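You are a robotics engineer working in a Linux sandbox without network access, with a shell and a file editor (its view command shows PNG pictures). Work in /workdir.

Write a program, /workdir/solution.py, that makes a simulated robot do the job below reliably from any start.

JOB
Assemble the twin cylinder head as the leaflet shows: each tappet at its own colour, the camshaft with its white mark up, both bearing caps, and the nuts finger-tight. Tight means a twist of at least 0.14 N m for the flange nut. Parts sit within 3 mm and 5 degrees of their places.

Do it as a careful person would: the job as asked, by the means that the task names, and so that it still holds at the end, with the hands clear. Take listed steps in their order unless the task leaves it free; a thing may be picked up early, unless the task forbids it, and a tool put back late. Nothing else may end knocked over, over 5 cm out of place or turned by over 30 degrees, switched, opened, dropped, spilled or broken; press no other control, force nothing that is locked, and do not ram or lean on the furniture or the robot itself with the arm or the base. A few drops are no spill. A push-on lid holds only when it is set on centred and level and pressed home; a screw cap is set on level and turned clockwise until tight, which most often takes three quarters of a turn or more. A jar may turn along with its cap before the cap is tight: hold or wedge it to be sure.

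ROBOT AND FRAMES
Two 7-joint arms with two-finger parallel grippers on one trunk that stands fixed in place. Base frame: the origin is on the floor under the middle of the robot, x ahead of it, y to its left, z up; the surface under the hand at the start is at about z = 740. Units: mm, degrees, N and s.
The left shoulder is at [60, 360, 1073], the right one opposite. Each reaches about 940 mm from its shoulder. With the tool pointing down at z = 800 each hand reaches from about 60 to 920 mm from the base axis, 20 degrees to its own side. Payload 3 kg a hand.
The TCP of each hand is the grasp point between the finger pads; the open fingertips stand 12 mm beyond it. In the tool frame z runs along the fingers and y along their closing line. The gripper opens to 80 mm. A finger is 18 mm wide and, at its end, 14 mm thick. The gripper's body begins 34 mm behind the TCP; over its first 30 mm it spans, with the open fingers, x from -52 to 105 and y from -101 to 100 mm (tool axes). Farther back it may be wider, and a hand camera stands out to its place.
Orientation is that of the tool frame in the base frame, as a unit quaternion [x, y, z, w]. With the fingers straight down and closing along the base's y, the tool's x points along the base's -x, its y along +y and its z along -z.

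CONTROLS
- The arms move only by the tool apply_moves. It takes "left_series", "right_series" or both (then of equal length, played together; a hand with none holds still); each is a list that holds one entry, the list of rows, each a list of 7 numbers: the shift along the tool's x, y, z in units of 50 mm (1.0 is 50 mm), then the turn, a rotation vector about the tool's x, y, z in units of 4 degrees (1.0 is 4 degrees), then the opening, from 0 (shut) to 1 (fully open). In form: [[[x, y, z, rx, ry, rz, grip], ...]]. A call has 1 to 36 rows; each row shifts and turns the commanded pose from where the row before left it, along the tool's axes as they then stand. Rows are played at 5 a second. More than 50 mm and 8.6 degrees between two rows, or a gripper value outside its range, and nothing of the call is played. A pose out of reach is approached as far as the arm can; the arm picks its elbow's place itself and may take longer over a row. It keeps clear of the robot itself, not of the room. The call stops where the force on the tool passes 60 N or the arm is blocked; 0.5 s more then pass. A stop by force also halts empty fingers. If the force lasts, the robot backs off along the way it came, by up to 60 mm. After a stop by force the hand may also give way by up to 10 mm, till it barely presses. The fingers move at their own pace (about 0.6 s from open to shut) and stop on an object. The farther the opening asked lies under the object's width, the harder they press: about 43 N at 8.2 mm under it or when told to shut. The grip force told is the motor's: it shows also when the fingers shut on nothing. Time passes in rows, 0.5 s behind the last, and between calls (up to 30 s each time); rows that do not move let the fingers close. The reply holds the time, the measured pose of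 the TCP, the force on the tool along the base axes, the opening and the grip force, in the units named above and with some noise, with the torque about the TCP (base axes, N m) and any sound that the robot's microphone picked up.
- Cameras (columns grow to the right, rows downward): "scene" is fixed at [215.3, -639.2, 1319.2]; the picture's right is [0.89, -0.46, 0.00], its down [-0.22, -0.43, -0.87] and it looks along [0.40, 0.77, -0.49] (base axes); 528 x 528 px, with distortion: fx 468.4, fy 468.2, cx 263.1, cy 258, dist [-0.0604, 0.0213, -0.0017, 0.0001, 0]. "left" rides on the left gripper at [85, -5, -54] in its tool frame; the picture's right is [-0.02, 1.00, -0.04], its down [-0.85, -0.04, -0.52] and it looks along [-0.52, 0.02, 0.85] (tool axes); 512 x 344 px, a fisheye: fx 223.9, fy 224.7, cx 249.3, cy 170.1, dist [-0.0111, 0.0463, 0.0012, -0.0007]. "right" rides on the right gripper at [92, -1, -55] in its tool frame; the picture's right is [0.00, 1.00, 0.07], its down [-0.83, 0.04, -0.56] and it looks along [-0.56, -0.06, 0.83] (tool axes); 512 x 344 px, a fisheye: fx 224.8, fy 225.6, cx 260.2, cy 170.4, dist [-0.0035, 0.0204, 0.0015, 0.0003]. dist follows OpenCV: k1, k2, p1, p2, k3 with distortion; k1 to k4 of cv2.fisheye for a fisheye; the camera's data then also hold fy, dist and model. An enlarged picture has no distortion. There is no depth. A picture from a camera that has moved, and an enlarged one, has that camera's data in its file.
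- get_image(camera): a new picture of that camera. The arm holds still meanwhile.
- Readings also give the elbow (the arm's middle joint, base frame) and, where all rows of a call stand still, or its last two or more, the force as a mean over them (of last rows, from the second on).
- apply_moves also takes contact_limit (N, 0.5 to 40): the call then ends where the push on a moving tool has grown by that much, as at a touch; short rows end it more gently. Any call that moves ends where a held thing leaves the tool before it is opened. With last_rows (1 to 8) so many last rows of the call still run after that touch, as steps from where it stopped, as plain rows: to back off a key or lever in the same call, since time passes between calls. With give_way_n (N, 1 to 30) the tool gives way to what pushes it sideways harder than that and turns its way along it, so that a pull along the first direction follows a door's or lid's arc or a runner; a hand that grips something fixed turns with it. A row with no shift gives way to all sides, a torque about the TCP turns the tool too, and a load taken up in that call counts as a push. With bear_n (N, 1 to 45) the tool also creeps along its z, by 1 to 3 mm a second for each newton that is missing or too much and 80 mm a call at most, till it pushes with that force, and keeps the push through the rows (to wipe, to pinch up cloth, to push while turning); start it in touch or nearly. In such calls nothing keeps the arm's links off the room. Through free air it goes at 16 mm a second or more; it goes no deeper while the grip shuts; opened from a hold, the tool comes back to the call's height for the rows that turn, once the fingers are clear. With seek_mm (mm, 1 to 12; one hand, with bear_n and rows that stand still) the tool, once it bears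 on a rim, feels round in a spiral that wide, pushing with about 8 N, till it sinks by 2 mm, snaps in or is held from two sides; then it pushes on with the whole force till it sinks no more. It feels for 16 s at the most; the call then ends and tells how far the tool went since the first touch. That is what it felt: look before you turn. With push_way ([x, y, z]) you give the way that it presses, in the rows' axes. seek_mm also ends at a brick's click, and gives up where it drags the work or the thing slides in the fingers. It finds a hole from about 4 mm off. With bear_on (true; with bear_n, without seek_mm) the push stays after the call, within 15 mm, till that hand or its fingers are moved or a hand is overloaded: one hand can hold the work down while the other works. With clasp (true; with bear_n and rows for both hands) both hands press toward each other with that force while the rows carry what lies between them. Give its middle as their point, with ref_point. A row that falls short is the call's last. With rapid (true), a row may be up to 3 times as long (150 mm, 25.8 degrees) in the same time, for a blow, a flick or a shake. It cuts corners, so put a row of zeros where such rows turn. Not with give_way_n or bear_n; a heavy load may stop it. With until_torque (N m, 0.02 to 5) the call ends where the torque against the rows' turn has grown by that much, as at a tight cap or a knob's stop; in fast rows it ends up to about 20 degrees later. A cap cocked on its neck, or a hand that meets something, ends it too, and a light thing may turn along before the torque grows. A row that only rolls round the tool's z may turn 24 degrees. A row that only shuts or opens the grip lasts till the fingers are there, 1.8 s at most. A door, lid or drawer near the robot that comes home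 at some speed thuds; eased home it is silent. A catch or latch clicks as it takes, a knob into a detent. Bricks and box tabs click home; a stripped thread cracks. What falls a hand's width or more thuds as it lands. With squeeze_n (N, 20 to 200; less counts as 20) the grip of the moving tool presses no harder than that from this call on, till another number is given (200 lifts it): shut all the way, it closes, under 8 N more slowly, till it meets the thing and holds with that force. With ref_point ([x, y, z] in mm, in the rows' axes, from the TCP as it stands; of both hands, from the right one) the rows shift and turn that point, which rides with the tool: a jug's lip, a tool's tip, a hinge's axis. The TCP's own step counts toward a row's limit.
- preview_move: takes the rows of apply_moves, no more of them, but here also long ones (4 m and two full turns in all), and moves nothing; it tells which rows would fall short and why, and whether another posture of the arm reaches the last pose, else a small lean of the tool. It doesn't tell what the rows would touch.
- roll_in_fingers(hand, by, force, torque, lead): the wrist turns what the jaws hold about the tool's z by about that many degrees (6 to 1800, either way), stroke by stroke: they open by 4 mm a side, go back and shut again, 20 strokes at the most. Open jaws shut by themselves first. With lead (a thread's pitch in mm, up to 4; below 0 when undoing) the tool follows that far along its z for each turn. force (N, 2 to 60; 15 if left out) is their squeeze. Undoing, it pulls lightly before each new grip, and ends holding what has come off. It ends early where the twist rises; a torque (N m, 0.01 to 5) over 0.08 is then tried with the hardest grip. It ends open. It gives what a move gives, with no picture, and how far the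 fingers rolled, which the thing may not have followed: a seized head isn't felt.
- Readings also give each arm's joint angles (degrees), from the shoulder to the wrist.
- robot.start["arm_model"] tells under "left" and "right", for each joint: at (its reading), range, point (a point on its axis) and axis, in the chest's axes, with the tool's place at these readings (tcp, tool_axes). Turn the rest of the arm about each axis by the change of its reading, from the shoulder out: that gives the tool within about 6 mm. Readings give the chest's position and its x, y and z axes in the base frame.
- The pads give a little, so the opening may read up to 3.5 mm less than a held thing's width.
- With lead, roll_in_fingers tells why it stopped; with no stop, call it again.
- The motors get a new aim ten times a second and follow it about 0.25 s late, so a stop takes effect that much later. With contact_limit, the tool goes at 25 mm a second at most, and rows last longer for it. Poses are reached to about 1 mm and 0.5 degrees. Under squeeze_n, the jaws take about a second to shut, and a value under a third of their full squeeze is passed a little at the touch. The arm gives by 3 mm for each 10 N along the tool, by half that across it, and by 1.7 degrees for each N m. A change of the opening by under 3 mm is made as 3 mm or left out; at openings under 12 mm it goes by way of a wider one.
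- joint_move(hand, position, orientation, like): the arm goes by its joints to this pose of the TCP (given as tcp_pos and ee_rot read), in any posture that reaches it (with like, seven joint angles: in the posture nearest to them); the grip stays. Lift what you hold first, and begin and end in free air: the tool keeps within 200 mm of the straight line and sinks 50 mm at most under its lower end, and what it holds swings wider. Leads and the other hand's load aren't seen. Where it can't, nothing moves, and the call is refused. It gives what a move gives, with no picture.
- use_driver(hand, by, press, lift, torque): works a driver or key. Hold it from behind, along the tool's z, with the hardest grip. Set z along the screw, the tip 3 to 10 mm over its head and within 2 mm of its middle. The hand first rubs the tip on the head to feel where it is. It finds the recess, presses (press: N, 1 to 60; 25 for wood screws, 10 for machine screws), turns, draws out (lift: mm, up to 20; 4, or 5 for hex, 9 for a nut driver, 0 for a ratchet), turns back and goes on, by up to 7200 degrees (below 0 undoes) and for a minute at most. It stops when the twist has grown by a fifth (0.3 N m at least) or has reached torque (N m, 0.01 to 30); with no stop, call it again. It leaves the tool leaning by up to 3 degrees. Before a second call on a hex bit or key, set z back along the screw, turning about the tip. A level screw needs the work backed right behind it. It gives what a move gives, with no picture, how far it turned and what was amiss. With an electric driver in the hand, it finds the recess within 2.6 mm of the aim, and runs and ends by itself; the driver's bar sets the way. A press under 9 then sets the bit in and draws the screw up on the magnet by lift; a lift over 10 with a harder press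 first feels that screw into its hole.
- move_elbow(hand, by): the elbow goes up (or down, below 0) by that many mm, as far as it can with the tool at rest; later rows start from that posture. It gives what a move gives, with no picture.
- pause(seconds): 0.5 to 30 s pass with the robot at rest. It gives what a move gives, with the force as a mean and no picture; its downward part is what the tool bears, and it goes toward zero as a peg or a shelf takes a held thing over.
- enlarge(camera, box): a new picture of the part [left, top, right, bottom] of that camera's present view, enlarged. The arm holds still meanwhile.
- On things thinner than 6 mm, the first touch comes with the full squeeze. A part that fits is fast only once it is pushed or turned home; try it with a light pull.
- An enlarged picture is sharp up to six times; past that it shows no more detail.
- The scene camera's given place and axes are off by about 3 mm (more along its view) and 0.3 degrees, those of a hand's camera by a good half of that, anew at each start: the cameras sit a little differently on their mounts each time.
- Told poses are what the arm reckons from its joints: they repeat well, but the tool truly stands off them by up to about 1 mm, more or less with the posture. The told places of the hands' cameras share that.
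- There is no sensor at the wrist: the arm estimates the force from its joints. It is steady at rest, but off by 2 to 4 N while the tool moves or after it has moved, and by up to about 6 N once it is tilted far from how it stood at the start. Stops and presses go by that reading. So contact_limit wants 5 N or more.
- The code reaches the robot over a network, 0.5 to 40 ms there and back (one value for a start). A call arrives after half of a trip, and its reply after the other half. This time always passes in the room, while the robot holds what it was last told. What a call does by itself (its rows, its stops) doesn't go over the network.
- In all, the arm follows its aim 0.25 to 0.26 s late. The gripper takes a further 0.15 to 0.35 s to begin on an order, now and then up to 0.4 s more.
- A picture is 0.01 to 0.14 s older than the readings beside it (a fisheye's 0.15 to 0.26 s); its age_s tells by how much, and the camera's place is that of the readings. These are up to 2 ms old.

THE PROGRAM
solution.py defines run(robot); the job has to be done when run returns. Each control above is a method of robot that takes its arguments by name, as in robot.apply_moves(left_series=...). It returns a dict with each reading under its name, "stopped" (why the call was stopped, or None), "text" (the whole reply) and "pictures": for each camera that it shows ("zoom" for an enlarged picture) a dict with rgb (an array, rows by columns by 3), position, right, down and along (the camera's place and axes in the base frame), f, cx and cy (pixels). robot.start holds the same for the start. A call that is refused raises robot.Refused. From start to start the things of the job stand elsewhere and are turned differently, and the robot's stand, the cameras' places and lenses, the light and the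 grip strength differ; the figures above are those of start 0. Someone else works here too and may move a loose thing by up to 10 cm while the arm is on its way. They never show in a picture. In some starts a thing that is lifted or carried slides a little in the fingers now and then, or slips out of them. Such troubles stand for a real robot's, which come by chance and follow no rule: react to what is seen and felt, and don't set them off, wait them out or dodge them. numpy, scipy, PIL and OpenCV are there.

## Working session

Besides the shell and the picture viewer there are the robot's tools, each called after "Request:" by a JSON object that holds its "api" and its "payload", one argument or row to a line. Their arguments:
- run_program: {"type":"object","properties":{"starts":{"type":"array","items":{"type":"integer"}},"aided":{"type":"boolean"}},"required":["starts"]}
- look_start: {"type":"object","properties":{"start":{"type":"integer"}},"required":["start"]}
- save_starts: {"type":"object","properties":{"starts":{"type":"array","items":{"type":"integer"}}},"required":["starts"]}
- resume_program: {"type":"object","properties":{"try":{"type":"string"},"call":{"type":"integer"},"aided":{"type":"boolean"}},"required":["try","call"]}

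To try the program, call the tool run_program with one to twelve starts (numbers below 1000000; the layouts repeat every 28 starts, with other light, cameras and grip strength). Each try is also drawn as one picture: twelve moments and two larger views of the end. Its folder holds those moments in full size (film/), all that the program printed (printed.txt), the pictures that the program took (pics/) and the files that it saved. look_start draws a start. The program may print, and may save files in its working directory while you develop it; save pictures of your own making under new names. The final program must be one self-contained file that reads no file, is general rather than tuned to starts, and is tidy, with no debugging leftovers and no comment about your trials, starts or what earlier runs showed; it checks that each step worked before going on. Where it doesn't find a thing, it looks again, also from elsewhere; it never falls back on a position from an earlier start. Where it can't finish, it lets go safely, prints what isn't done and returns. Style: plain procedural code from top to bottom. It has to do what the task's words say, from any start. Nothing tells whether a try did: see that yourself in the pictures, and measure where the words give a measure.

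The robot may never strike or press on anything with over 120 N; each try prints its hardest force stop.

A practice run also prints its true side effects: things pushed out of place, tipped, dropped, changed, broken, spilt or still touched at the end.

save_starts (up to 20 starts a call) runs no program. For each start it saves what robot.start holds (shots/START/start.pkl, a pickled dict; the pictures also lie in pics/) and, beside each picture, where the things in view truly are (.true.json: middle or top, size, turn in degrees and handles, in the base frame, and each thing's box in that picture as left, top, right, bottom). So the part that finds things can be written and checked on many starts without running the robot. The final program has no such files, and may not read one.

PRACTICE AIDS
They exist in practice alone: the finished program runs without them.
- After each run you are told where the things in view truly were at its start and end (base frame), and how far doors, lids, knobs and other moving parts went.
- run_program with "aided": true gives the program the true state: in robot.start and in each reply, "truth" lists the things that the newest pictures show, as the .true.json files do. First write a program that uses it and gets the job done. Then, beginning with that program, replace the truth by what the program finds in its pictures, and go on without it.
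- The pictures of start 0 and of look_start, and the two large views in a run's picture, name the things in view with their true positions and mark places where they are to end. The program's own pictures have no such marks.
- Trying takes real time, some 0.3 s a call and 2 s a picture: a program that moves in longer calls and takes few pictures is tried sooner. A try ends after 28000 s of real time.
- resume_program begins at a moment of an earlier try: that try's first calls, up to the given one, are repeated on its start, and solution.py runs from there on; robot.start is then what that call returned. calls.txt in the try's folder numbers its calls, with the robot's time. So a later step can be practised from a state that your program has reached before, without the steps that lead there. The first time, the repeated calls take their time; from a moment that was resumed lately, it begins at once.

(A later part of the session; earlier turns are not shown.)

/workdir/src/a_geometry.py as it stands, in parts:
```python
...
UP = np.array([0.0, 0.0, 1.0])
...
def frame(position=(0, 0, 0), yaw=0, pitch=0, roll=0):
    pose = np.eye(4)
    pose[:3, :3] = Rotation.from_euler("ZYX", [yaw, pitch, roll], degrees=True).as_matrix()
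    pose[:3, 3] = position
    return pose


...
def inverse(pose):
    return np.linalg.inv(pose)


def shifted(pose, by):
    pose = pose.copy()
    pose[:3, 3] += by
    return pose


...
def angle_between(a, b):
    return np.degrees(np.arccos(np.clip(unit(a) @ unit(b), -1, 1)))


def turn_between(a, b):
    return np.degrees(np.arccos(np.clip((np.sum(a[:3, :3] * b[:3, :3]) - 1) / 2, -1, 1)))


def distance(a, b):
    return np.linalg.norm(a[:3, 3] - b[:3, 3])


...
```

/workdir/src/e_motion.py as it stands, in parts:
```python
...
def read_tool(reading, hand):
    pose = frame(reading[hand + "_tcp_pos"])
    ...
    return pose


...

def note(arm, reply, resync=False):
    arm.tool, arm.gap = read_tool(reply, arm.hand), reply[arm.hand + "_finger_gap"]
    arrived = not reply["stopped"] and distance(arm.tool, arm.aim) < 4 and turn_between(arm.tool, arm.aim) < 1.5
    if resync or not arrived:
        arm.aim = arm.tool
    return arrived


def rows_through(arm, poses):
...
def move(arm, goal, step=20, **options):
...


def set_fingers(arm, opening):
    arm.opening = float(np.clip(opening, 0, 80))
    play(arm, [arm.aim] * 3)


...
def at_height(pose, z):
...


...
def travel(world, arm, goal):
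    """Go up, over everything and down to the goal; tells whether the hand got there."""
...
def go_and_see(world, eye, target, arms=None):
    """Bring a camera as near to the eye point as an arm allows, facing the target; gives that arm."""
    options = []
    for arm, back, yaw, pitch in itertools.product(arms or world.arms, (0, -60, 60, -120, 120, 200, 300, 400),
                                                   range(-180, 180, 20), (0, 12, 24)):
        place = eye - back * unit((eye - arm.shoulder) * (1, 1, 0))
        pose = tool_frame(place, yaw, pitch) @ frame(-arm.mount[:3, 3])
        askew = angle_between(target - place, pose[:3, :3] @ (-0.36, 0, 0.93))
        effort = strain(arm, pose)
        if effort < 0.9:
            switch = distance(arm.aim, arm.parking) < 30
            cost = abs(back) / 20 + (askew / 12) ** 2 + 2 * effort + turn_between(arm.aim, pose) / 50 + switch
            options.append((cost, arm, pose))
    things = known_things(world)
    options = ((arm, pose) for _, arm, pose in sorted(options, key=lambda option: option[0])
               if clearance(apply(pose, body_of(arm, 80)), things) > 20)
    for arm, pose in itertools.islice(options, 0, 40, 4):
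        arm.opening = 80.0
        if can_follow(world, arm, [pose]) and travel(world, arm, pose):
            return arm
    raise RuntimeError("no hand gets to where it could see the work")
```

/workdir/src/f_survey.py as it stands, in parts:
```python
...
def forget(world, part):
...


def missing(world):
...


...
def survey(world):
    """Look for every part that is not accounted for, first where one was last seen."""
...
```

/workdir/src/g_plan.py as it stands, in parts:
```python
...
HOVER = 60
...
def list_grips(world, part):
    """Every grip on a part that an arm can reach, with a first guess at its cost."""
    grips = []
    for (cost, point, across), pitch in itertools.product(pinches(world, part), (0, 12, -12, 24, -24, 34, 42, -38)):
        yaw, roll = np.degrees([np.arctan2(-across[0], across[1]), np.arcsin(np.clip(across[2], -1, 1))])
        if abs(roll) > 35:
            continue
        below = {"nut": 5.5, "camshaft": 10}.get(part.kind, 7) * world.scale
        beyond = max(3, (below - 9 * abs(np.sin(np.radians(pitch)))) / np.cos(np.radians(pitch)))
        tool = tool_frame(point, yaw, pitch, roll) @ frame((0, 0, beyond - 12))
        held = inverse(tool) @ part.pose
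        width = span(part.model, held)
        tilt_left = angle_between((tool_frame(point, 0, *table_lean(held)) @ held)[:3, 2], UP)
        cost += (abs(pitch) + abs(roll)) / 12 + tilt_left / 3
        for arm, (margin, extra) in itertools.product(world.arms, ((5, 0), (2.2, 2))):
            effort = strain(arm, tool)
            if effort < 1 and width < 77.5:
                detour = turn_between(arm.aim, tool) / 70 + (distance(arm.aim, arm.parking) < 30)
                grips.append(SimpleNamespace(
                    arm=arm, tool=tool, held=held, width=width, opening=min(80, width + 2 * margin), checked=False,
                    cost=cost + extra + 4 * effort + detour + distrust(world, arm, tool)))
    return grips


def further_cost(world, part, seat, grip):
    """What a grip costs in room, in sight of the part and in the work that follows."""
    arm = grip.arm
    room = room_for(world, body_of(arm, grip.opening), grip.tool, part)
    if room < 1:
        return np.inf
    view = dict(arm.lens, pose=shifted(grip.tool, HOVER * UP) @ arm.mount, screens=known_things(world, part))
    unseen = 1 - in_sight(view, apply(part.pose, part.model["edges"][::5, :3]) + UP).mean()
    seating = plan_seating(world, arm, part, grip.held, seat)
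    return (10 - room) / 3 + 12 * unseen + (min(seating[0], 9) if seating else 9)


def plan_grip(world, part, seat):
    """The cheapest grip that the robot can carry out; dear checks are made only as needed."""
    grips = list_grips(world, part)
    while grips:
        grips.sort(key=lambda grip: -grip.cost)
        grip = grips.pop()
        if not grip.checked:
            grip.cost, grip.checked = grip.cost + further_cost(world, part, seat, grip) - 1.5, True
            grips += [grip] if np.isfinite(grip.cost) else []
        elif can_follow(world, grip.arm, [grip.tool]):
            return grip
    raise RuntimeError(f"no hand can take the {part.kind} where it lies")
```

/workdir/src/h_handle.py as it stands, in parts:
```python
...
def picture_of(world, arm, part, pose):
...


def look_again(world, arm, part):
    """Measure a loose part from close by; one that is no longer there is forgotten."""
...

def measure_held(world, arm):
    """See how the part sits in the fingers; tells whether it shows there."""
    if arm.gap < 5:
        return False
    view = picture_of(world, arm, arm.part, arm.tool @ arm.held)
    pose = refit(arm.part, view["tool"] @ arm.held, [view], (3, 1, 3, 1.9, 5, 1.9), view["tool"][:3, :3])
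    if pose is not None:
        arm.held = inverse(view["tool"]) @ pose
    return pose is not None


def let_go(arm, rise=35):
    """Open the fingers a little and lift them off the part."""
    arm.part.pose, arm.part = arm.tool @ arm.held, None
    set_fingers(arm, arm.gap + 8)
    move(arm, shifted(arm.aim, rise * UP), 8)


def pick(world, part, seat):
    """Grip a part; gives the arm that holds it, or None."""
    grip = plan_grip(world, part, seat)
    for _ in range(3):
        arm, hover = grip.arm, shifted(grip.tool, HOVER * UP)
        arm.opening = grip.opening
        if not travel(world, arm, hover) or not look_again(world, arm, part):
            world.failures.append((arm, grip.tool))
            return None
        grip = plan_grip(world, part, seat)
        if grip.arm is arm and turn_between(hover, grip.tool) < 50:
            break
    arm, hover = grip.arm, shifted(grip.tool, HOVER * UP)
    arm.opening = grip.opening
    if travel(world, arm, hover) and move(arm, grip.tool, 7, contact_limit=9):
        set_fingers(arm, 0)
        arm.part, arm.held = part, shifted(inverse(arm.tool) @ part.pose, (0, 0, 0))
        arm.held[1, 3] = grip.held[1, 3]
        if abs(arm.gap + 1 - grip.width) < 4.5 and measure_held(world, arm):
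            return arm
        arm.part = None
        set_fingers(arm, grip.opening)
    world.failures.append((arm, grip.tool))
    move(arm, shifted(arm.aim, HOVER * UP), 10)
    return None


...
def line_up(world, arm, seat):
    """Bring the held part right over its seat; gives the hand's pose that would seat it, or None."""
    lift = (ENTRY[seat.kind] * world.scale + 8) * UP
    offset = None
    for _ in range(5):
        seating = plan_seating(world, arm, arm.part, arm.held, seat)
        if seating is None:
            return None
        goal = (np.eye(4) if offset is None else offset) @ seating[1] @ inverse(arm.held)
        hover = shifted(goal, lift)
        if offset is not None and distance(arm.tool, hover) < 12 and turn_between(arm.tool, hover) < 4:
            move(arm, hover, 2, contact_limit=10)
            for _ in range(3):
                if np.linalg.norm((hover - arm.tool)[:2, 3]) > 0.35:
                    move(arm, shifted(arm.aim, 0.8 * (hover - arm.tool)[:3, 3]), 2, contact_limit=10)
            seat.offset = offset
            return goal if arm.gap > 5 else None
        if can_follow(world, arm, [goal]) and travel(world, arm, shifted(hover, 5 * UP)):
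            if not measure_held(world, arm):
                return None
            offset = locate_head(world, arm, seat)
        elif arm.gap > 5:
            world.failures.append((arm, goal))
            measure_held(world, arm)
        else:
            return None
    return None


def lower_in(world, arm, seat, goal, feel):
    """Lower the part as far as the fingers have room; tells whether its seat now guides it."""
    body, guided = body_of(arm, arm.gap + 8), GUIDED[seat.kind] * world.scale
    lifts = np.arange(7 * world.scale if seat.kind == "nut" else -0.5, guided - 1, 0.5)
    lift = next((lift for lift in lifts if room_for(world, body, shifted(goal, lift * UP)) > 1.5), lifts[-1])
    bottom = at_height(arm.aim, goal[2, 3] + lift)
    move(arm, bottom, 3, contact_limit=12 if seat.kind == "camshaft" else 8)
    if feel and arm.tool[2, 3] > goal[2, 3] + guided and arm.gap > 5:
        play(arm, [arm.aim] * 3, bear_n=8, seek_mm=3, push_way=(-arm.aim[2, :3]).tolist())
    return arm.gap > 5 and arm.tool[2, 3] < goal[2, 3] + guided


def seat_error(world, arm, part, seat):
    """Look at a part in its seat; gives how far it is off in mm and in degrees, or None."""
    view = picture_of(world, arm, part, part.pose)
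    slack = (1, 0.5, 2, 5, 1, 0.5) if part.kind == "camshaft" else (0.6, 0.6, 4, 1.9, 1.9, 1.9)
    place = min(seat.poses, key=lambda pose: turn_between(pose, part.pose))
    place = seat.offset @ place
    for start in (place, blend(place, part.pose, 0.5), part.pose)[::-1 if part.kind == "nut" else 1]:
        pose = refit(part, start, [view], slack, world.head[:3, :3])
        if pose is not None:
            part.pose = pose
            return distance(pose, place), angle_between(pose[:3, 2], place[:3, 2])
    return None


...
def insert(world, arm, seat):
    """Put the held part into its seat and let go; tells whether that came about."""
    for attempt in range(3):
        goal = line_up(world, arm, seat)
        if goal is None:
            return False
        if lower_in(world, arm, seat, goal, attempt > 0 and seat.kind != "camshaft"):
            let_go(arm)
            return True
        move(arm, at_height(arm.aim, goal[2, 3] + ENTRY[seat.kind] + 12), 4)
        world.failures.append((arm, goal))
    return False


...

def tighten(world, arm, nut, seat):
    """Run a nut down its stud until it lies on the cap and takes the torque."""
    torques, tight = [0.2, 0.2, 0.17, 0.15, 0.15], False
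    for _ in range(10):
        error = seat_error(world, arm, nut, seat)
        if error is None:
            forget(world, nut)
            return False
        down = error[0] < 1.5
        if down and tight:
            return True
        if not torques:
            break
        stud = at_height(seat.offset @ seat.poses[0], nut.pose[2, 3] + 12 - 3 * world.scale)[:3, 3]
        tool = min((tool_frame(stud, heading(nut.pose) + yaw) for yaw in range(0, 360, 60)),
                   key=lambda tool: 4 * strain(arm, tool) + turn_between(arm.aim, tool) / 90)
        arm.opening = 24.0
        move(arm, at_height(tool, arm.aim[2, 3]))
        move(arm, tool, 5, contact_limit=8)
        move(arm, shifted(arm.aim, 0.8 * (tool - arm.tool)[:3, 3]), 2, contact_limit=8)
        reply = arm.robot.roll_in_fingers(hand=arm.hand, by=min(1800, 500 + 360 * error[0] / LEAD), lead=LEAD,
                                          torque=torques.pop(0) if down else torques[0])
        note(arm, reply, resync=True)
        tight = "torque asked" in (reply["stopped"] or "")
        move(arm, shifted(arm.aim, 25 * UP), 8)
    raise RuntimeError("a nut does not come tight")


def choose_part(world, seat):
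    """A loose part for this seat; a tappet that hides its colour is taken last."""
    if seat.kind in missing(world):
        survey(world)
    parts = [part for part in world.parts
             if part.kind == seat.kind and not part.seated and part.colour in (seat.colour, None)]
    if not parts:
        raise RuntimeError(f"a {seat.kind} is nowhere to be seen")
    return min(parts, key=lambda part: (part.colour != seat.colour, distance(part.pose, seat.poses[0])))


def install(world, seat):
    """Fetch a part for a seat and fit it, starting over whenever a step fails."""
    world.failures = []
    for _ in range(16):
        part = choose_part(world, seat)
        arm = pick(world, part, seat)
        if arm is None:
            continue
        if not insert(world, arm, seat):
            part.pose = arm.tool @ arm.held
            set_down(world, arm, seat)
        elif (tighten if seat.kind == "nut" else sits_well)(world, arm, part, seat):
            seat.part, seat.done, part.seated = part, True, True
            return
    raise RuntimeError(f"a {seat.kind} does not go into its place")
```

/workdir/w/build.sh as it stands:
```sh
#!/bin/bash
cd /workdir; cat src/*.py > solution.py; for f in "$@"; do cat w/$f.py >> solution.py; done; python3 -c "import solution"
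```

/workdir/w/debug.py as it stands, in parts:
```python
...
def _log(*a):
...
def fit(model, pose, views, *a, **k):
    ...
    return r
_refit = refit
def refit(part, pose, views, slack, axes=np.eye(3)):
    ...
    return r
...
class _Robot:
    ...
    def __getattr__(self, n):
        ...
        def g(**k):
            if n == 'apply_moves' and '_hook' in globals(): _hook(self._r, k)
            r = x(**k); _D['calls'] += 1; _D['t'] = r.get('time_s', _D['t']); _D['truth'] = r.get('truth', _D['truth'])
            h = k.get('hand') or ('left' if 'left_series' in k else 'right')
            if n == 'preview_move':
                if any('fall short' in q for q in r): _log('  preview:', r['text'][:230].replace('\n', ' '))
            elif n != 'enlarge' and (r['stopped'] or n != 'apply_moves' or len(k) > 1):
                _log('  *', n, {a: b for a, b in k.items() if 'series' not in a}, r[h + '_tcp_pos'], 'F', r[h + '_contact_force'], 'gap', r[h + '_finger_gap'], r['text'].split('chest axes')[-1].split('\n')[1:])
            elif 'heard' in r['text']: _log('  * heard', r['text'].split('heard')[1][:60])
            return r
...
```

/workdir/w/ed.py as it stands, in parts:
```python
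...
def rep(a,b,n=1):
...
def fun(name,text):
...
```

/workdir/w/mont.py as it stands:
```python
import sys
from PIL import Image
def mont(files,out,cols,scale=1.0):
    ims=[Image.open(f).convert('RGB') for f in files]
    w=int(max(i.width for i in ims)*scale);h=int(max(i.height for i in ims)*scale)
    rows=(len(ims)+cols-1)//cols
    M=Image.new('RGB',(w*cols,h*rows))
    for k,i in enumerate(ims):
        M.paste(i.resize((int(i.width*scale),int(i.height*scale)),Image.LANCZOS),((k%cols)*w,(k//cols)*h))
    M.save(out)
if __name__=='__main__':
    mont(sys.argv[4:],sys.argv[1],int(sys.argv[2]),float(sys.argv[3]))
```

```bash
cd /workdir; cat > w/lg.sh <<'E'
#!/bin/bash
# lg.sh run from to
awk -v a=$2 -v b=$3 '$1>=a && $1<=b' /workdir/runs/$1/debug.txt | grep -v "<install\|<insert\|  insert \|<go_and" | sed -e 's/np.float64//g; s/apply_moves //; s/.contact_limit.: /cl/; s/ None False//; s/  */ /g; s/\[\]$//' | cut -c1-${4:-170}
E
chmod +x w/lg.sh; w/lg.sh 015_start1 100 118; echo; w/lg.sh 015_start1 183 246
```

```text
 100 129 refit tappet 0.80 (([-0.55,-0.12,-1.74]),([-0.09,-0.28,0.08]))
 100 129 seat_error left {tappet P([687.8 152.1 826.6] y-49.0 t0.1) yellow False} seat -> (1.83,0.29) 
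 100 129 <sits_well -> True 
 100 129 install seat[694.5 112.8 822.8]
 100 129 pick {tappet P([399.4 322.8 745.3] y-1.6 t0.4) green False} seat
 101 129 plan_grip {tappet P([399.4 322.8 745.3] y-1.6 t0.4) green False} seat -> left P([400.6 323.5 759.9] y-151.6 t168.0) w29.8 c0.2 
 102 134 travel left P([400.6 323.5 819.9] y-151.6 t168.0) -> True 
 103 134 refit tappet 0.80 (([1.1,0.66,-0.49]),([-0.01,0.23,-6.12]))
 103 134 look_again left {tappet P([399.4 322.8 745.3] y-1.6 t0.4) green False} -> True 
 104 134 plan_grip {tappet P([400.5 323.5 744.8] y-7.7 t0.2) green False} seat -> left P([401.8 324. 759.4] y-157.7 t168.0) w29.8 c-0.1 
 105 136 travel left P([401.8 324. 819.4] y-157.7 t168.0) -> True 
 106 140 * {cl9} [401.8, 324.2, 759.0] F [-0.2, -0.2, -0.9] gap 39.5 
 109 145 <pick -> None 
 109 145 pick {tappet P([400.5 323.5 744.8] y-7.7 t0.2) green False} seat
 110 145 plan_grip {tappet P([400.5 323.5 744.8] y-7.7 t0.2) green False} seat -> left P([401.4 324.6 759.4] y-127.7 t168.0) w29.8 c0.9 
 111 148 travel left P([401.4 324.6 819.4] y-127.7 t168.0) -> True 
 112 148 refit tappet 0.00 None
 112 148 forget {tappet P([400.5 323.5 744.8] y-7.7 t0.2) green False} -> None 
 112 148 look_again left {tappet P([400.5 323.5 744.8] y-7.7 t0.2) green False} -> False 
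 112 148 <pick -> None 
 112 148 survey 
 112 148 go_and_see [ 400.54 323.46 1152.3 ] [400.54 323.46 732.3 ]
 114 153 travel left P([ 369.2 269.4 1073.4] y-120.0 t156.0) -> True 
 116 153 identify [424.01 262.85 732.3 ] 30 -> (tappet,P([425.1 263.7 745.3] y0.0 t0.1)) 
 116 153 <survey -> None 
 116 153 pick {tappet P([425.1 263.7 745.3] y0.0 t0.1) green False} seat
 117 153 plan_grip {tappet P([425.1 263.7 745.3] y0.0 t0.1) green False} seat -> left P([425.1 263.7 758.3] y-120.0 t179.9) w29.8 c-0.2 
 118 159 travel left P([425.1 263.7 818.3] y-120.0 t179.9) -> True 

 183 246 refit camshaft 0.58 (([0.13,0.49,-0.16]),([-0.86,0.12,0.04]))
 183 246 seat_error left {camshaft P([691.3 132.6 849.4] y-79.1 t0.2)} seat -> (0.53,0.87) 
 183 246 <sits_well -> True 
 183 246 install seat[672.8 225.7 858.3]
 183 246 pick {cap P([791.8 -85.1 740.8] y-5.7 t0.6)} seat
 185 255 travel left P([ 330.1 520. 1123.1] y-0.0 t180.0) -> True 
 186 255 preview: right hand would fall short: row 8, 9, 10 (row 8: the arm is stretched; short by 32.0 mm and 3.0 degrees; another posture of the arm reaches the last po
 187 255 plan_grip {cap P([791.8 -85.1 740.8] y-5.7 t0.6)} seat -> right P([791.6 -86.4 751.4] y84.3 t168.0) w20.0 c13.7 
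 189 266 travel right P([791.6 -86.4 811.4] y84.3 t168.0) -> True 
 190 266 refit cap 0.75 (([-0.17,-0.1,0.48]),([0.13,0.03,0.12]))
 190 266 look_again right {cap P([791.8 -85.1 740.8] y-5.7 t0.6)} -> True 
 191 266 plan_grip {cap P([791.7 -85.2 741.3] y-5.6 t0.4)} seat -> right P([791.5 -86.6 751.9] y84.4 t168.0) w20.0 c11.5 
 192 267 travel right P([791.5 -86.6 811.9] y84.4 t168.0) -> True 
 193 271 * {cl9} [793.0, -86.8, 753.3] F [1.0, -0.4, 1.2] gap 30.2 
 195 272 refit cap 0.59 (([0.08,0.01,-0.24]),([-0.12,-0.09,-0.04]))
 195 272 measure_held right -> True 
 195 272 <pick -> right 
 195 272 line_up right seat
 195 272 <line_up -> None 
 195 272 set_down right seat
 197 277 travel right P([ 760. -380. 788.1] y60.0 t167.8) -> True 
 198 280 * {cl8} [762.7, -380.9, 755.8] F [1.0, 0.1, 3.8] gap 19.5 
 200 285 forget {cap P([ 763.4 -379.7 744. ] y-29.6 t0.1)} -> None 
 200 285 <set_down -> None 
 200 285 survey 
 200 285 go_and_see [ 763.44 -379.7 1152.3 ] [ 763.44 -379.7 732.3 ]
 202 291 travel right P([ 774.5 -321.9 1069.4] y80.0 t156.0) -> True 
 204 291 identify [ 788.01 -365.38 732.3 ] 30 -> (cap,P([ 762.4 -380.2 740.9] y150.2 t0.1)) 
 204 291 <survey -> None 
 204 291 pick {cap P([ 783.5 -209.5 740.7] y-5.3 t0.6)} seat
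 205 291 plan_grip {cap P([ 783.5 -209.5 740.7] y-5.3 t0.6)} seat -> right P([ 783.1 -212.9 752.3] y84.7 t156.0) w20.0 c6.0 
 206 298 travel right P([ 783.1 -212.9 812.3] y84.7 t156.0) -> True 
 207 298 refit cap 0.71 (([0.07,0.26,0.11]),([-0.43,0.15,-0.11]))
 207 298 look_again right {cap P([ 783.5 -209.5 740.7] y-5.3 t0.6)} -> True 
 208 298 plan_grip {cap P([ 783.6 -209.3 740.8] y-5.4 t0.3)} seat -> right P([ 783.2 -212.6 752.4] y84.6 t156.0) w20.0 c5.3 
 209 300 travel right P([ 783.2 -212.6 812.4] y84.6 t156.0) -> True 
 210 303 * {cl9} [786.2, -212.6, 753.3] F [1.1, -0.3, -0.5] gap 29.5 
 212 305 refit cap 0.56 (([0.25,0.18,-1.66]),([-1.13,1.33,-0.22]))
 212 305 measure_held right -> True 
 212 305 <pick -> right 
 212 305 line_up right seat
 214 310 * {} [746.6, 68.1, 947.8] F [-1.9, -0.8, -0.1] gap 0.0 ['heard: thud, thud', 'stopped in row 21 (right hand): the held thing left the tool; the commanded pose is
 214 310 travel right P([670.4 225.2 916. ] y10.2 t154.7) -> False 
 214 310 <line_up -> None 
 214 310 set_down right seat
 214 310 forget {cap P([748.5 69.6 936.8] y-52.4 t0.4)} -> None 
 214 310 <set_down -> None 
 214 310 survey 
 214 310 go_and_see [ 748.48 69.55 1152.3 ] [748.48 69.55 732.3 ]
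 215 310 preview: right hand would fall short: row 5 (row 5: the arm is stretched; short by 7.0 mm and 26.0 degrees; another posture of the arm reaches the last pose)
 217 320 travel right P([ 329.9 -520. 1123.1] y-0.0 t180.0) -> True 
 219 328 travel left P([ 689.8 48.3 1073.4] y-160.0 t156.0) -> False 
 221 330 travel left P([ 686. 69.6 1073.4] y-180.0 t156.0) -> True 
 223 330 identify [567.32 10.36 732.3 ] 30 -> None 
 224 330 identify [545.94 117.08 732.3 ] 30 -> None 
 225 330 identify [557.53 53.63 732.3 ] 30 -> None 
 225 330 go_and_see [ 798.75 153.16 1152.3 ] [798.75 153.16 732.3 ]
 227 334 travel left P([ 736.3 153.2 1073.4] y-180.0 t156.0) -> True 
 228 334 go_and_see [ 816.85 -47.03 1152.3 ] [816.85 -47.03 732.3 ]
 230 337 travel left P([ 754.4 -46.9 1073.4] y-180.0 t156.0) -> True 
 232 337 identify [ 808. -280.86 732.3 ] 30 -> (cap,P([ 805. -276.1 742.2] y167.4 t90.2)) 
 232 337 <survey -> None [3.3s]
 232 337 pick {cap P([ 805. -276.1 742.2] y167.4 t90.2)} seat
 233 346 travel left P([ 330.1 520. 1123.1] y-0.0 t180.0) -> False 
 234 346 plan_grip {cap P([ 805. -276.1 742.2] y167.4 t90.2)} seat -> right P([ 803.6 -275.8 748.8] y-12.6 t168.0) w76.0 c26.2 
 236 354 travel right P([ 803.6 -275.8 808.8] y-12.6 t168.0) -> True 
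 237 354 refit cap 0.63 (([-0.15,-1.34,-0.16]),([-0.02,0.24,0.24]))
 237 354 look_again right {cap P([ 805. -276.1 742.2] y167.4 t90.2)} -> True 
 238 354 plan_grip {cap P([ 804.8 -277.4 742. ] y167.6 t89.9)} seat -> right P([ 803.5 -277.2 748.6] y-12.4 t168.0) w76.0 c24.8 
 239 356 travel right P([ 803.5 -277.2 808.6] y-12.4 t168.0) -> True 
 240 360 * {cl9} [802.7, -277.4, 749.3] F [-1.6, -0.2, 2.1] gap 79.9 
 242 361 refit cap 0.64 (([-0.,-0.04,-0.03]),([0.36,0.88,0.15]))
 242 361 measure_held right -> True 
 242 361 <pick -> right 
 242 361 line_up right seat
 242 361 <line_up -> None 
 242 361 set_down right seat
 245 370 travel right P([ 820. -290. 786.5] y-150.0 t138.0) -> True 
 246 374 * {cl8} [819.4, -289.5, 752.1] F [-0.9, -0.3, -0.4] gap 74.8 
```

View /workdir/runs/015_start1/film.png

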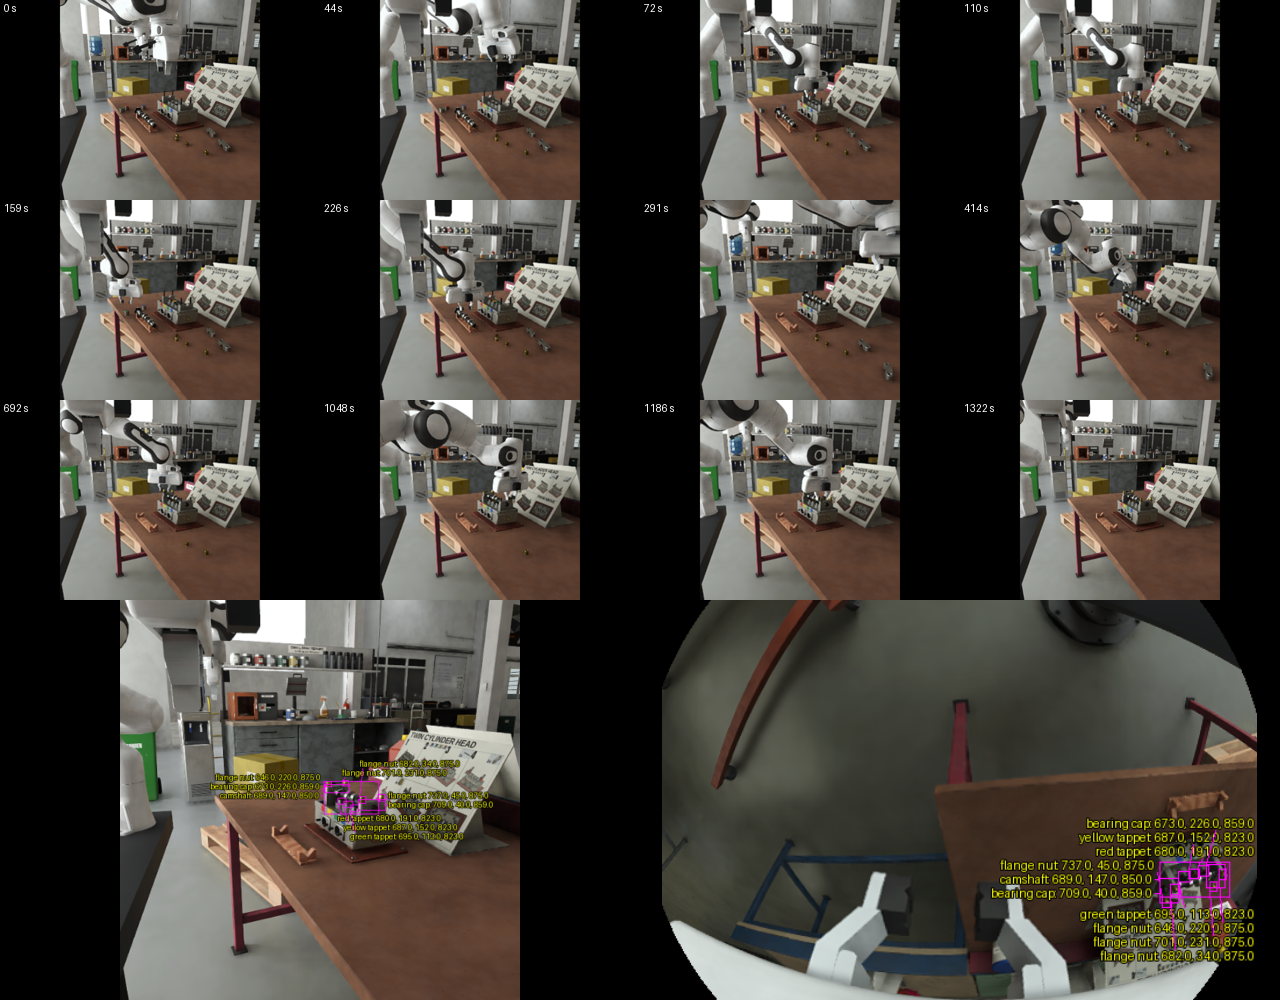

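```bash
cd /workdir && grep "left the tool" runs/015_start1/debug.txt | cut -c100-400; w/lg.sh 015_start1 246 470 400 | grep "roll_in\|seat_error\|head off\|<lower_in\|cl8\|refit nut" | sed -e "s/{nut P.*} seat//; s/{cap P.*} seat//; s/'hand': //; s/'lead': 1.25, //; s/stopped: the twist at the wrist//" | cut -c1-190 | head -64
```

```text
hud, thud', 'stopped in row 21 (right hand): the held thing left the tool; the commanded pose is now the measured one']
 246 374 * {cl8} [819.4, -289.5, 752.1] F [-0.9, -0.3, -0.4] gap 74.8 
 264 405 head off [ 0.53 -0.02 1.15] [-0.02 0.08 0. ] [(0.57)]
 267 410 * {cl8} [669.3, 225.6, 904.9] F [-3.2, 0.2, 0.2] gap 19.5 ["stopped in row 8 (right hand): the force on the tool changed by as much as was asked; the commanded pose now lies on the 
 267 410 <lower_in -> False 
 272 414 head off [0.31 0.02 1.36] [-0.03 0.07 0.02] [(0.58)]
 277 420 * {cl8} [669.6, 225.5, 905.4] F [-5.0, -1.4, 1.2] gap 19.5 ["stopped in row 8 (right hand): the force on the tool changed by as much as was asked; the commanded pose now lies on the
 278 425 <lower_in -> True 
 281 428 seat_error right  -> (0.87,0.30) 
 293 448 head off [0.34 0.47 1.25] [0.11 0.1 0.05] [(0.64)]
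 296 455 * {cl8} [709.6, 39.5, 875.6] F [-0.4, 0.7, -0.6] gap 19.6 
 296 455 <lower_in -> True 
 299 459 seat_error right  -> (0.80,0.11) 
 305 480 refit nut 0.72 (([0.48,0.9,-0.16]),([0.06,-0.02,-0.67]))
 310 487 refit nut 0.75 (([-0.02,0.1,0.52]),([0.17,0.29,0.04]))
 313 493 refit nut 0.72 (([-0.53,0.01,0.27]),([-0.01,-0.28,0.06]))
 314 493 head off [0.62 0.12 0.3 ] [-0.08 0.05 -0.04] [(0.51)]
 317 499 * {cl8} [698.9, 230.9, 891.5] F [-0.3, -0.7, 0.3] gap 12.0 
 317 499 <lower_in -> True 
 320 502 refit nut 0.80 (([0.11,-0.25,-0.61]),([0.02,0.02,0.03]))
 320 502 seat_error left  -> (6.30,0.22) 
 322 506 * {cl8} [699.9, 231.4, 889.6] F [-1.1, -0.4, 1.8] gap 24.1 
 323 507 * {cl8} [699.8, 231.4, 889.6] F [-1.1, -0.4, 1.9] gap 24.1 
 324 571 * roll_in_fingers {'left', 'by': 1800, 'torque': 0.2} [700.5, 231.0, 887.3] F [-0.2, 1.5, 0.6] gap 21.6 ['fingers rolled: 1100.0', 'strokes: 7']
 326 573 refit nut 0.79 (([0.01,0.09,-3.4]),([-0.45,0.05,-20.64]))
 326 573 seat_error left  -> (2.89,0.28) 
 328 579 * {cl8} [700.7, 231.4, 886.4] F [-0.7, -0.2, 0.6] gap 24.6 
 329 580 * {cl8} [700.7, 231.4, 886.5] F [-0.6, -0.2, 0.4] gap 24.6 
 330 656 * roll_in_fingers {'left', 'by': (1333.2642774957146), 'torque': 0.2} [700.6, 230.8, 883.3] F [-1.3, 0.5, -0.7] gap 21.4 ['fingers rolled: 918.0', 'strokes: 8', ' rose to the torque
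 332 658 refit nut 0.71 (([-0.3,0.05,-3.12]),([0.07,0.04,21.36]))
 332 658 seat_error left  -> (0.54,0.20) 
 335 663 refit nut 0.77 (([-0.19,0.48,-0.28]),([-0.02,0.09,9.65]))
 340 670 refit nut 0.74 (([0.32,0.16,0.52]),([-0.24,0.37,0.07]))
 343 677 refit nut 0.71 (([-0.25,0.03,0.11]),([-0.23,0.,0.12]))
 344 677 head off [0.3 0.26 0.53] [ 0.05 0.06 -0.07] [(0.62)]
 349 684 * {cl8} [646.5, 221.5, 890.8] F [-1.6, -1.3, -2.0] gap 12.0 
 349 684 <lower_in -> True 
 352 688 refit nut 0.80 (([-0.26,0.22,-0.36]),([-0.14,-0.24,0.09]))
 352 688 seat_error left  -> (6.16,0.21) 
 354 692 * {cl8} [645.8, 220.8, 890.4] F [-0.5, 0.4, -0.1] gap 24.1 
 355 693 * {cl8} [645.8, 220.7, 890.5] F [-0.6, 0.4, -0.2] gap 24.1 
 356 756 * roll_in_fingers {'left', 'by': 1800, 'torque': 0.2} [645.9, 220.6, 886.4] F [-0.1, 0.5, 0.5] gap 21.6 ['fingers rolled: 970.0', 'strokes: 6']
 358 757 refit nut 0.73 (([0.29,-0.11,-2.65]),([-0.31,0.27,-0.34]))
 358 757 seat_error left  -> (3.52,0.42) 
 360 763 * {cl8} [646.3, 220.9, 887.8] F [-0.4, -0.8, 1.5] gap 24.6 
 361 764 * {cl8} [646.3, 220.8, 887.9] F [-0.3, -0.8, 1.4] gap 24.6 
 362 827 * roll_in_fingers {'left', 'by': (1514.8339763326978), 'torque': 0.2} [646.5, 220.9, 884.6] F [-1.1, -1.1, -0.7] gap 22.5 ['fingers rolled: 970.0', 'strokes: 6']
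 364 828 refit nut 0.68 (([-0.14,0.19,-3.41]),([-0.07,0.07,-0.32]))
 364 828 seat_error left  -> (0.57,0.50) 
 366 834 * {cl8} [645.9, 220.8, 884.0] F [0.3, 0.0, 0.3] gap 22.5 
 367 835 * {cl8} [645.9, 220.7, 884.1] F [0.3, 0.1, 0.4] gap 22.5 
 368 860 * roll_in_fingers {'left', 'by': (665.3288600410121), 'torque': 0.2} [646.2, 220.5, 883.1] F [-0.3, -0.7, 0.3] gap 23.0 ['fingers rolled: 134.0', 'strokes: 3', ' rose to the torque 
 370 862 refit nut 0.69 (([-0.32,-0.13,-1.19]),([0.2,-0.45,-20.68]))
 370 862 seat_error left  -> (1.19,0.28) 
 375 877 refit nut 0.72 (([-0.76,-0.04,0.01]),([-0.02,0.06,11.18]))
 380 885 refit nut 0.73 (([1.05,0.,-0.97]),([-0.03,2.89,0.12]))
 383 890 refit nut 0.65 (([-0.2,-0.04,1.68]),([0.08,0.77,-0.01]))
 384 890 head off [0.44 0.23 1.37] [0.09 0.14 0.04] [(0.53)]
 389 897 * {cl8} [735.3, 44.3, 900.0] F [-0.9, 1.7, 2.0] gap 12.0 ["stopped in row 7 (right hand): the force on the tool changed by as much as was asked; the commanded pose now lies on the r
 389 897 <lower_in -> False 
 393 901 refit nut 0.65 (([-0.12,0.01,0.09]),([0.07,0.38,0.07]))
 394 901 head off [0.48 0.16 1.39] [-0. 0.05 -0. ] [(0.48)]
 396 905 * {cl8} [736.5, 43.5, 900.6] F [0.2, 0.1, -0.8] gap 12.0 ["stopped in row 8 (right hand): the force on the tool changed by as much as was asked; the commanded pose now lies on the r
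 397 908 <lower_in -> True 
 400 911 refit nut 0.74 (([-0.32,0.15,-0.29]),([-0.19,-0.3,0.27]))
```

```bash
cd /workdir && w/lg.sh 015_start1 256 281 260 | grep -v "cl10\|<\|measure_held" | cut -c1-250; w/lg.sh 015_start1 376 403 300| grep -v "<\|measure_held"|cut -c1-250; rm -f w/m.png; python3 w/mont.py w/m.png 3 0.8 runs/015_start1/o0{380,383,384,393,263,264}.jpg
```

```text
 256 392 plan_grip {cap P([ 816. -290.4 741.4] y30.4 t0.3)} seat -> right P([ 814.3 -287.5 753. ] y-59.6 t156.0) w20.0 c5.1 
 257 393 travel right P([ 814.3 -287.5 813. ] y-59.6 t156.0) -> True 
 258 397 * {cl9} [813.0, -287.7, 753.0] F [0.1, 0.6, 0.8] gap 29.5 
 260 398 refit cap 0.53 (([-0.04,0.04,-0.69]),([-0.08,1.29,0.22]))
 260 398 line_up right seat
 262 405 travel right P([669. 225. 916.] y10.9 t154.4) -> True 
 263 405 refit cap 0.47 (([1.23,0.06,-0.73]),([-0.02,0.84,0.43]))
 264 405 head off [ 0.53 -0.02 1.15] [-0.02 0.08 0. ] [(0.57)]
 266 408 lower_in right seat P([670.8 225.2 870.2] y11.3 t153.7) False
 267 410 * {cl8} [669.3, 225.6, 904.9] F [-3.2, 0.2, 0.2] gap 19.5 ["stopped in row 8 (right hand): the force on the tool changed by as much as was asked; the commanded pose now lies on the row's line, as far along as the tool got"]
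 268 412 line_up right seat
 270 414 travel right P([670.2 225.2 915.8] y11.3 t153.6) -> True 
 271 414 refit cap 0.46 (([0.28,0.01,-0.14]),([-0.14,0.11,0.23]))
 272 414 head off [0.31 0.02 1.36] [-0.03 0.07 0.02] [(0.58)]
 276 418 lower_in right seat P([670.8 225.3 870.5] y11.4 t153.5) True
 277 420 * {cl8} [669.6, 225.5, 905.4] F [-5.0, -1.4, 1.2] gap 19.5 ["stopped in row 8 (right hand): the force on the tool changed by as much as was asked; the commanded pose now lies on the row's line, as far along as the tool got"]
 278 425 * {'bear_n': 8, 'seek_mm': 3, 'push_way': [0.44612685274186825, 0.016822306642393096, 0.8948116233386025]} [668.1, 225.1, 878.8] F [-1.8, 0.5, -0.5] gap 19.5 ['stopped in row 3 (right hand): it sank and bears again, or is held from two sides
 280 428 sits_well right {cap P([670.6 225.6 868.1] y100.5 t1.5)} seat
 281 428 refit cap 0.54 (([-0.26,0.01,-0.83]),([-0.3,0.02,-0.53]))
 281 428 seat_error right {cap P([670.6 225.6 868.1] y100.5 t1.5)} seat -> (0.87,0.30) 
 281 428 install seat[708.7 39.1 858.3]
 281 428 pick {cap P([ 762.4 -380.2 740.9] y150.2 t0.1)} seat
 376 877 plan_grip {nut P([ 639.6 -161.3 739.4] y87.3 t0.0)} seat -> right P([ 638.1 -162.1 750. ] y27.3 t168.0) w13.0 c1.1 
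 377 880 travel right P([ 638.1 -162.1 810. ] y27.3 t168.0) -> True 
 378 883 * {cl9} [639.4, -162.2, 748.5] F [0.9, 0.8, 0.9] gap 22.5 
 380 885 refit nut 0.73 (([1.05,0.,-0.97]),([-0.03,2.89,0.12]))
 380 885 line_up right seat
 382 890 travel right P([736.3 44.5 911.8] y26.0 t164.7) -> True 
 383 890 refit nut 0.65 (([-0.2,-0.04,1.68]),([0.08,0.77,-0.01]))
 384 890 head off [0.44 0.23 1.37] [0.09 0.14 0.04] [(0.53)]
 385 892 * {cl10} [737.4, 44.1, 909.2] F [1.0, -0.3, 0.4] gap 12.0 
 386 893 * {cl10} [736.3, 44.1, 909.2] F [1.0, -0.3, -0.2] gap 12.0 
 387 894 * {cl10} [735.3, 44.6, 910.2] F [-0.5, -0.1, -1.0] gap 12.0 
 388 895 * {cl10} [736.1, 44.5, 909.0] F [-0.9, 0.0, -0.2] gap 12.0 
 388 895 lower_in right seat P([736.1 44.4 886.1] y26.1 t164.1) False
 389 897 * {cl8} [735.3, 44.3, 900.0] F [-0.9, 1.7, 2.0] gap 12.0 ["stopped in row 7 (right hand): the force on the tool changed by as much as was asked; the commanded pose now lies on the row's line, as far along as the tool got"]
 390 899 line_up right seat
 392 901 travel right P([735.8 43.9 913.4] y56.0 t164.0) -> True 
 393 901 refit nut 0.65 (([-0.12,0.01,0.09]),([0.07,0.38,0.07]))
 394 901 head off [0.48 0.16 1.39] [-0. 0.05 -0. ] [(0.48)]
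 395 903 * {cl10} [736.5, 44.0, 910.1] F [0.3, -0.3, 0.8] gap 12.0 
 395 903 lower_in right seat P([736.2 43.9 886.1] y56.1 t163.6) True
 396 905 * {cl8} [736.5, 43.5, 900.6] F [0.2, 0.1, -0.8] gap 12.0 ["stopped in row 8 (right hand): the force on the tool changed by as much as was asked; the commanded pose now lies on the row's line, as far along as the tool got"]
 397 908 * {'bear_n': 8, 'seek_mm': 3, 'push_way': [0.27883406835171376, 0.002877462078446816, 0.9603349845436322]} [735.7, 43.2, 893.3] F [-0.4, 0.0, 1.0] gap 12.0 ['stopped in row 3 (right hand): it sank and bears again, or is held from two sides; 
 399 911 tighten right {nut P([736.2 43.8 883.2] y115.9 t0.3)} seat
 400 911 refit nut 0.74 (([-0.32,0.15,-0.29]),([-0.19,-0.3,0.27]))
 400 911 seat_error right {nut P([736.2 43.8 883.2] y115.9 t0.3)} seat -> (6.91,0.64) 
 402 916 * {cl8} [736.4, 44.3, 892.1] F [0.3, 1.7, 1.8] gap 24.1 
 403 917 * {cl8} [736.4, 44.3, 892.2] F [0.3, 1.7, 1.7] gap 24.1 
```

View /workdir/w/m.png

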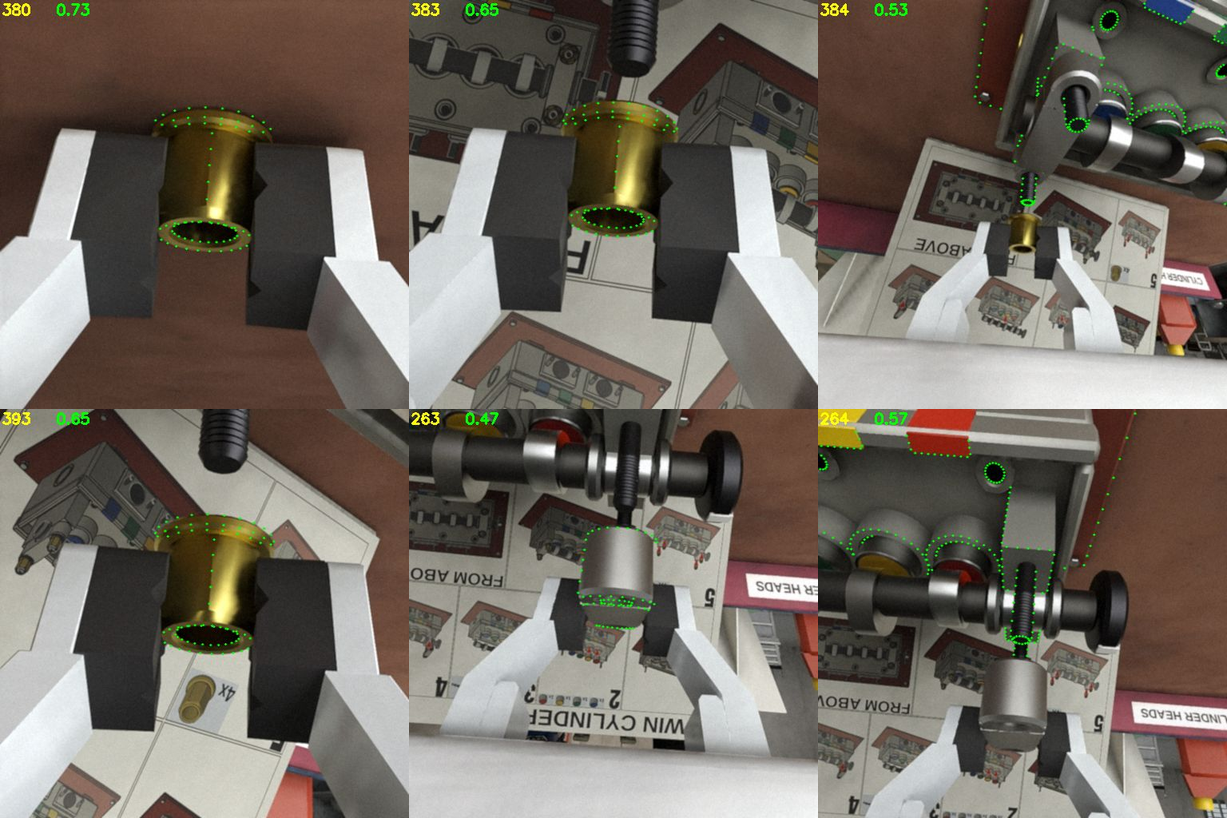

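```bash
cd /workdir && cat > w/e3.py <<'E'
import sys;sys.path.insert(0,'w')
from ed import *
fun('note','''
def note(arm, reply, resync=False):
    """Take in a reply. The aim is drawn toward the reached place, so the next move makes up the miss."""
    arm.tool, arm.gap = read_tool(reply, arm.hand), reply[arm.hand + "_finger_gap"]
    arrived = not reply["stopped"] and distance(arm.tool, arm.aim) < 9 and turn_between(arm.tool, arm.aim) < 1.5
    arm.aim = shifted(arm.aim, 0.6 * (arm.tool - arm.aim)[:3, 3]) if arrived and not resync else arm.tool
    return arrived
''')
rep('''def set_fingers(arm, opening):''','''def move_exactly(arm, goal, step=4):
    """Move with a light touch, and again until the hand stands right; false if it met something."""
    for _ in range(4):
        if not move(arm, goal, step, contact_limit=9):
            return False
        if np.linalg.norm((goal - arm.tool)[:3, 3] * (1, 1, 0.5)) < 0.45:
            break
    return True


def set_fingers(arm, opening):''')
fun('measure_held','''
def measure_held(world, arm):
    """See how the part sits in the fingers; tells whether it shows there.

    One picture tells little about depth, so that is measured only if the part has slid.
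    """
    if arm.gap < 5:
        return False
    view = picture_of(world, arm, arm.part, arm.tool @ arm.held)
    expected = view["tool"] @ arm.held
    x, _, z = (arm.held - arm.mount)[:3, 3]
    axes = (view["tool"] @ frame(pitch=np.degrees(np.arctan2(x, z))))[:3, :3]
    pose = refit(arm.part, expected, [view], (3, 1, 3, 1.9, 5, 1.9), axes)
    if pose is None:
        return False
    if abs((pose - expected)[:3, 3] @ axes[:, 0]) < 1 and angle_between(pose[:3, 2], expected[:3, 2]) < 3:
        pose, _ = fit(arm.part.model, shifted(pose, (expected - pose)[:3, 3]), [view],
                      (1, 1, 0.15, 0.5, 0.5, 0.5), (2, 1, 1), axes)
    arm.held = inverse(view["tool"]) @ pose
    return True
''')
fun('pick','''
def pick(world, parts, seat):
    """Grip one of the parts; gives the arm that holds it, or None."""
    grip = plan_grip(world, parts, seat)
    for _ in range(3):
        arm, part, hover = grip.arm, grip.part, shifted(grip.tool, HOVER * UP)
        arm.opening = grip.opening
        if not travel(world, arm, hover) or not look_again(world, arm, part):
            break
        grip = plan_grip(world, [part], seat)
        if grip.arm is not arm or turn_between(hover, grip.tool) > 45:
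            continue
        arm.opening = grip.opening
        if travel(world, arm, shifted(grip.tool, HOVER * UP)) and move_exactly(arm, grip.tool, 7):
            set_fingers(arm, 0)
            arm.part, arm.held = part, inverse(arm.tool) @ part.pose
            arm.held[1, 3] = grip.held[1, 3]
            if abs(arm.gap + 1 - grip.width) < 4.5 and measure_held(world, arm):
                return arm
            arm.part = None
            set_fingers(arm, grip.opening)
        move(arm, at_height(arm.aim, hover[2, 3]), 10)
        break
    world.failures.append((grip.arm, grip.tool))
    return None
''')
rep('''            move(arm, hover, 2, contact_limit=10)
            for _ in range(3):
                if np.linalg.norm((hover - arm.tool)[:2, 3]) > 0.35:
                    move(arm, shifted(arm.aim, 0.8 * (hover - arm.tool)[:3, 3]), 2, contact_limit=10)
''','''            move_exactly(arm, shifted(hover, -4 * UP))
''')
rep("travel(world, arm, shifted(hover, 5 * UP))","travel(world, arm, shifted(hover, 4 * UP))")
rep('''        move(arm, tool, 5, contact_limit=8)
        move(arm, shifted(arm.aim, 0.8 * (tool - arm.tool)[:3, 3]), 2, contact_limit=8)
''','''        move_exactly(arm, tool)
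''')
rep("def lower_in(world, arm, seat, goal, feel):","def lower_in(world, arm, seat, goal):")
rep('''    if feel and arm.tool''','''    if seat.kind != "camshaft" and arm.tool''')
rep('''lower_in(world, arm, seat, goal, attempt > 0 and seat.kind != "camshaft")''','''lower_in(world, arm, seat, goal)''')
rep("    for attempt in range(3):","    for _ in range(3):")
rep("    bottom = at_height(arm.aim, goal[2, 3] + lift)\n    move(arm, bottom, 3,","    move(arm, shifted(goal, lift * UP), 3,")
rep('''def plan_grip(world, part, seat):''','''def plan_grip(world, parts, seat):''')
rep('''    grips = list_grips(world, part)
''','''    grips = [grip for part in parts for grip in list_grips(world, part)]
''')
rep("further_cost(world, part, seat, grip) - 1.5","further_cost(world, seat, grip) - 1.5")
rep("def further_cost(world, part, seat, grip):","def further_cost(world, seat, grip):")
rep("    arm = grip.arm\n    room","    arm, part = grip.arm, grip.part\n    room")
rep("no hand can take the {part.kind} where it lies","no hand can take the {seat.kind} where it lies")
rep("(min(seating[0], 9) if seating else 9)","(seating[0] if seating else 12)")
rep('''                    arm=arm, tool=tool, held=held, width=width, opening=min(80, width + 2 * margin), checked=False,
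                    cost=''','''                    arm=arm, part=part, tool=tool, held=held, width=width, opening=min(80, width + 2 * margin),
                    checked=False, cost=''')
rep("cost += (abs(pitch) + abs(roll)) / 12 + tilt_left / 3","cost += (max(pitch, -2 * pitch) + abs(roll)) / 12 + tilt_left / 3")
fun('choose_part','''
def loose_parts(world, seat):
    """The loose parts for this seat; else tappets that hide their colour."""
    if seat.kind in missing(world):
        survey(world)
    for colour in (seat.colour, None):
        parts = [part for part in world.parts if (part.kind, part.colour, part.seated) == (seat.kind, colour, False)]
        if parts:
            return parts
    raise RuntimeError(f"a {seat.kind} is nowhere to be seen")
''')
rep('''        part = choose_part(world, seat)
        arm = pick(world, part, seat)
        if arm is None:
            continue
        if not insert(world, arm, seat):
            part.pose = arm.tool @ arm.held
''','''        arm = pick(world, loose_parts(world, seat), seat)
        if arm is None:
            continue
        part = arm.part
        if not insert(world, arm, seat):
''')
rep("else (0.6, 0.6, 4, 1.9, 1.9, 1.9)","else (0.2, 0.2, 4, 1.9, 1.9, 1.9)")
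rep("2 * effort + turn_between(arm.aim, pose) / 50 + switch","2 * effort + turn_between(arm.parking, pose) / 50 + switch")
s=open('w/debug.py').read()
s=s.replace("_refit = refit","""_note = note
def note(arm, reply, resync=False):
    aim = arm.aim; r = _note(arm, reply, resync)
    if not r and not reply['stopped'] and not resync: _log('  ! short', arm.hand, (arm.tool - aim)[:3, 3], round(turn_between(arm.tool, aim), 1), reply[arm.hand + '_joint angles'], reply['text'].split('chest axes')[-1].split('\\n')[1:])
    return r
_sf = set_fingers
def set_fingers(arm, o):
    _sf(arm, o)
    if o == 0: _log('  shut', arm.gap)
_refit = refit""")
s=s.replace("(r['stopped'] or n != 'apply_moves' or len(k) > 1)","(r['stopped'] or n != 'apply_moves' or (len(k) > 1 and k.get('contact_limit') != 9))")
open('w/debug.py','w').write(s)
open('w/quick.py','w').write('''

def tighten(world, arm, nut, seat):
    e = seat_error(world, arm, nut, seat)
    if e is None: forget(world, nut)
    return e is not None
''')
E
python3 w/e3.py && w/build.sh quick debug
```

```text
(no output)
```

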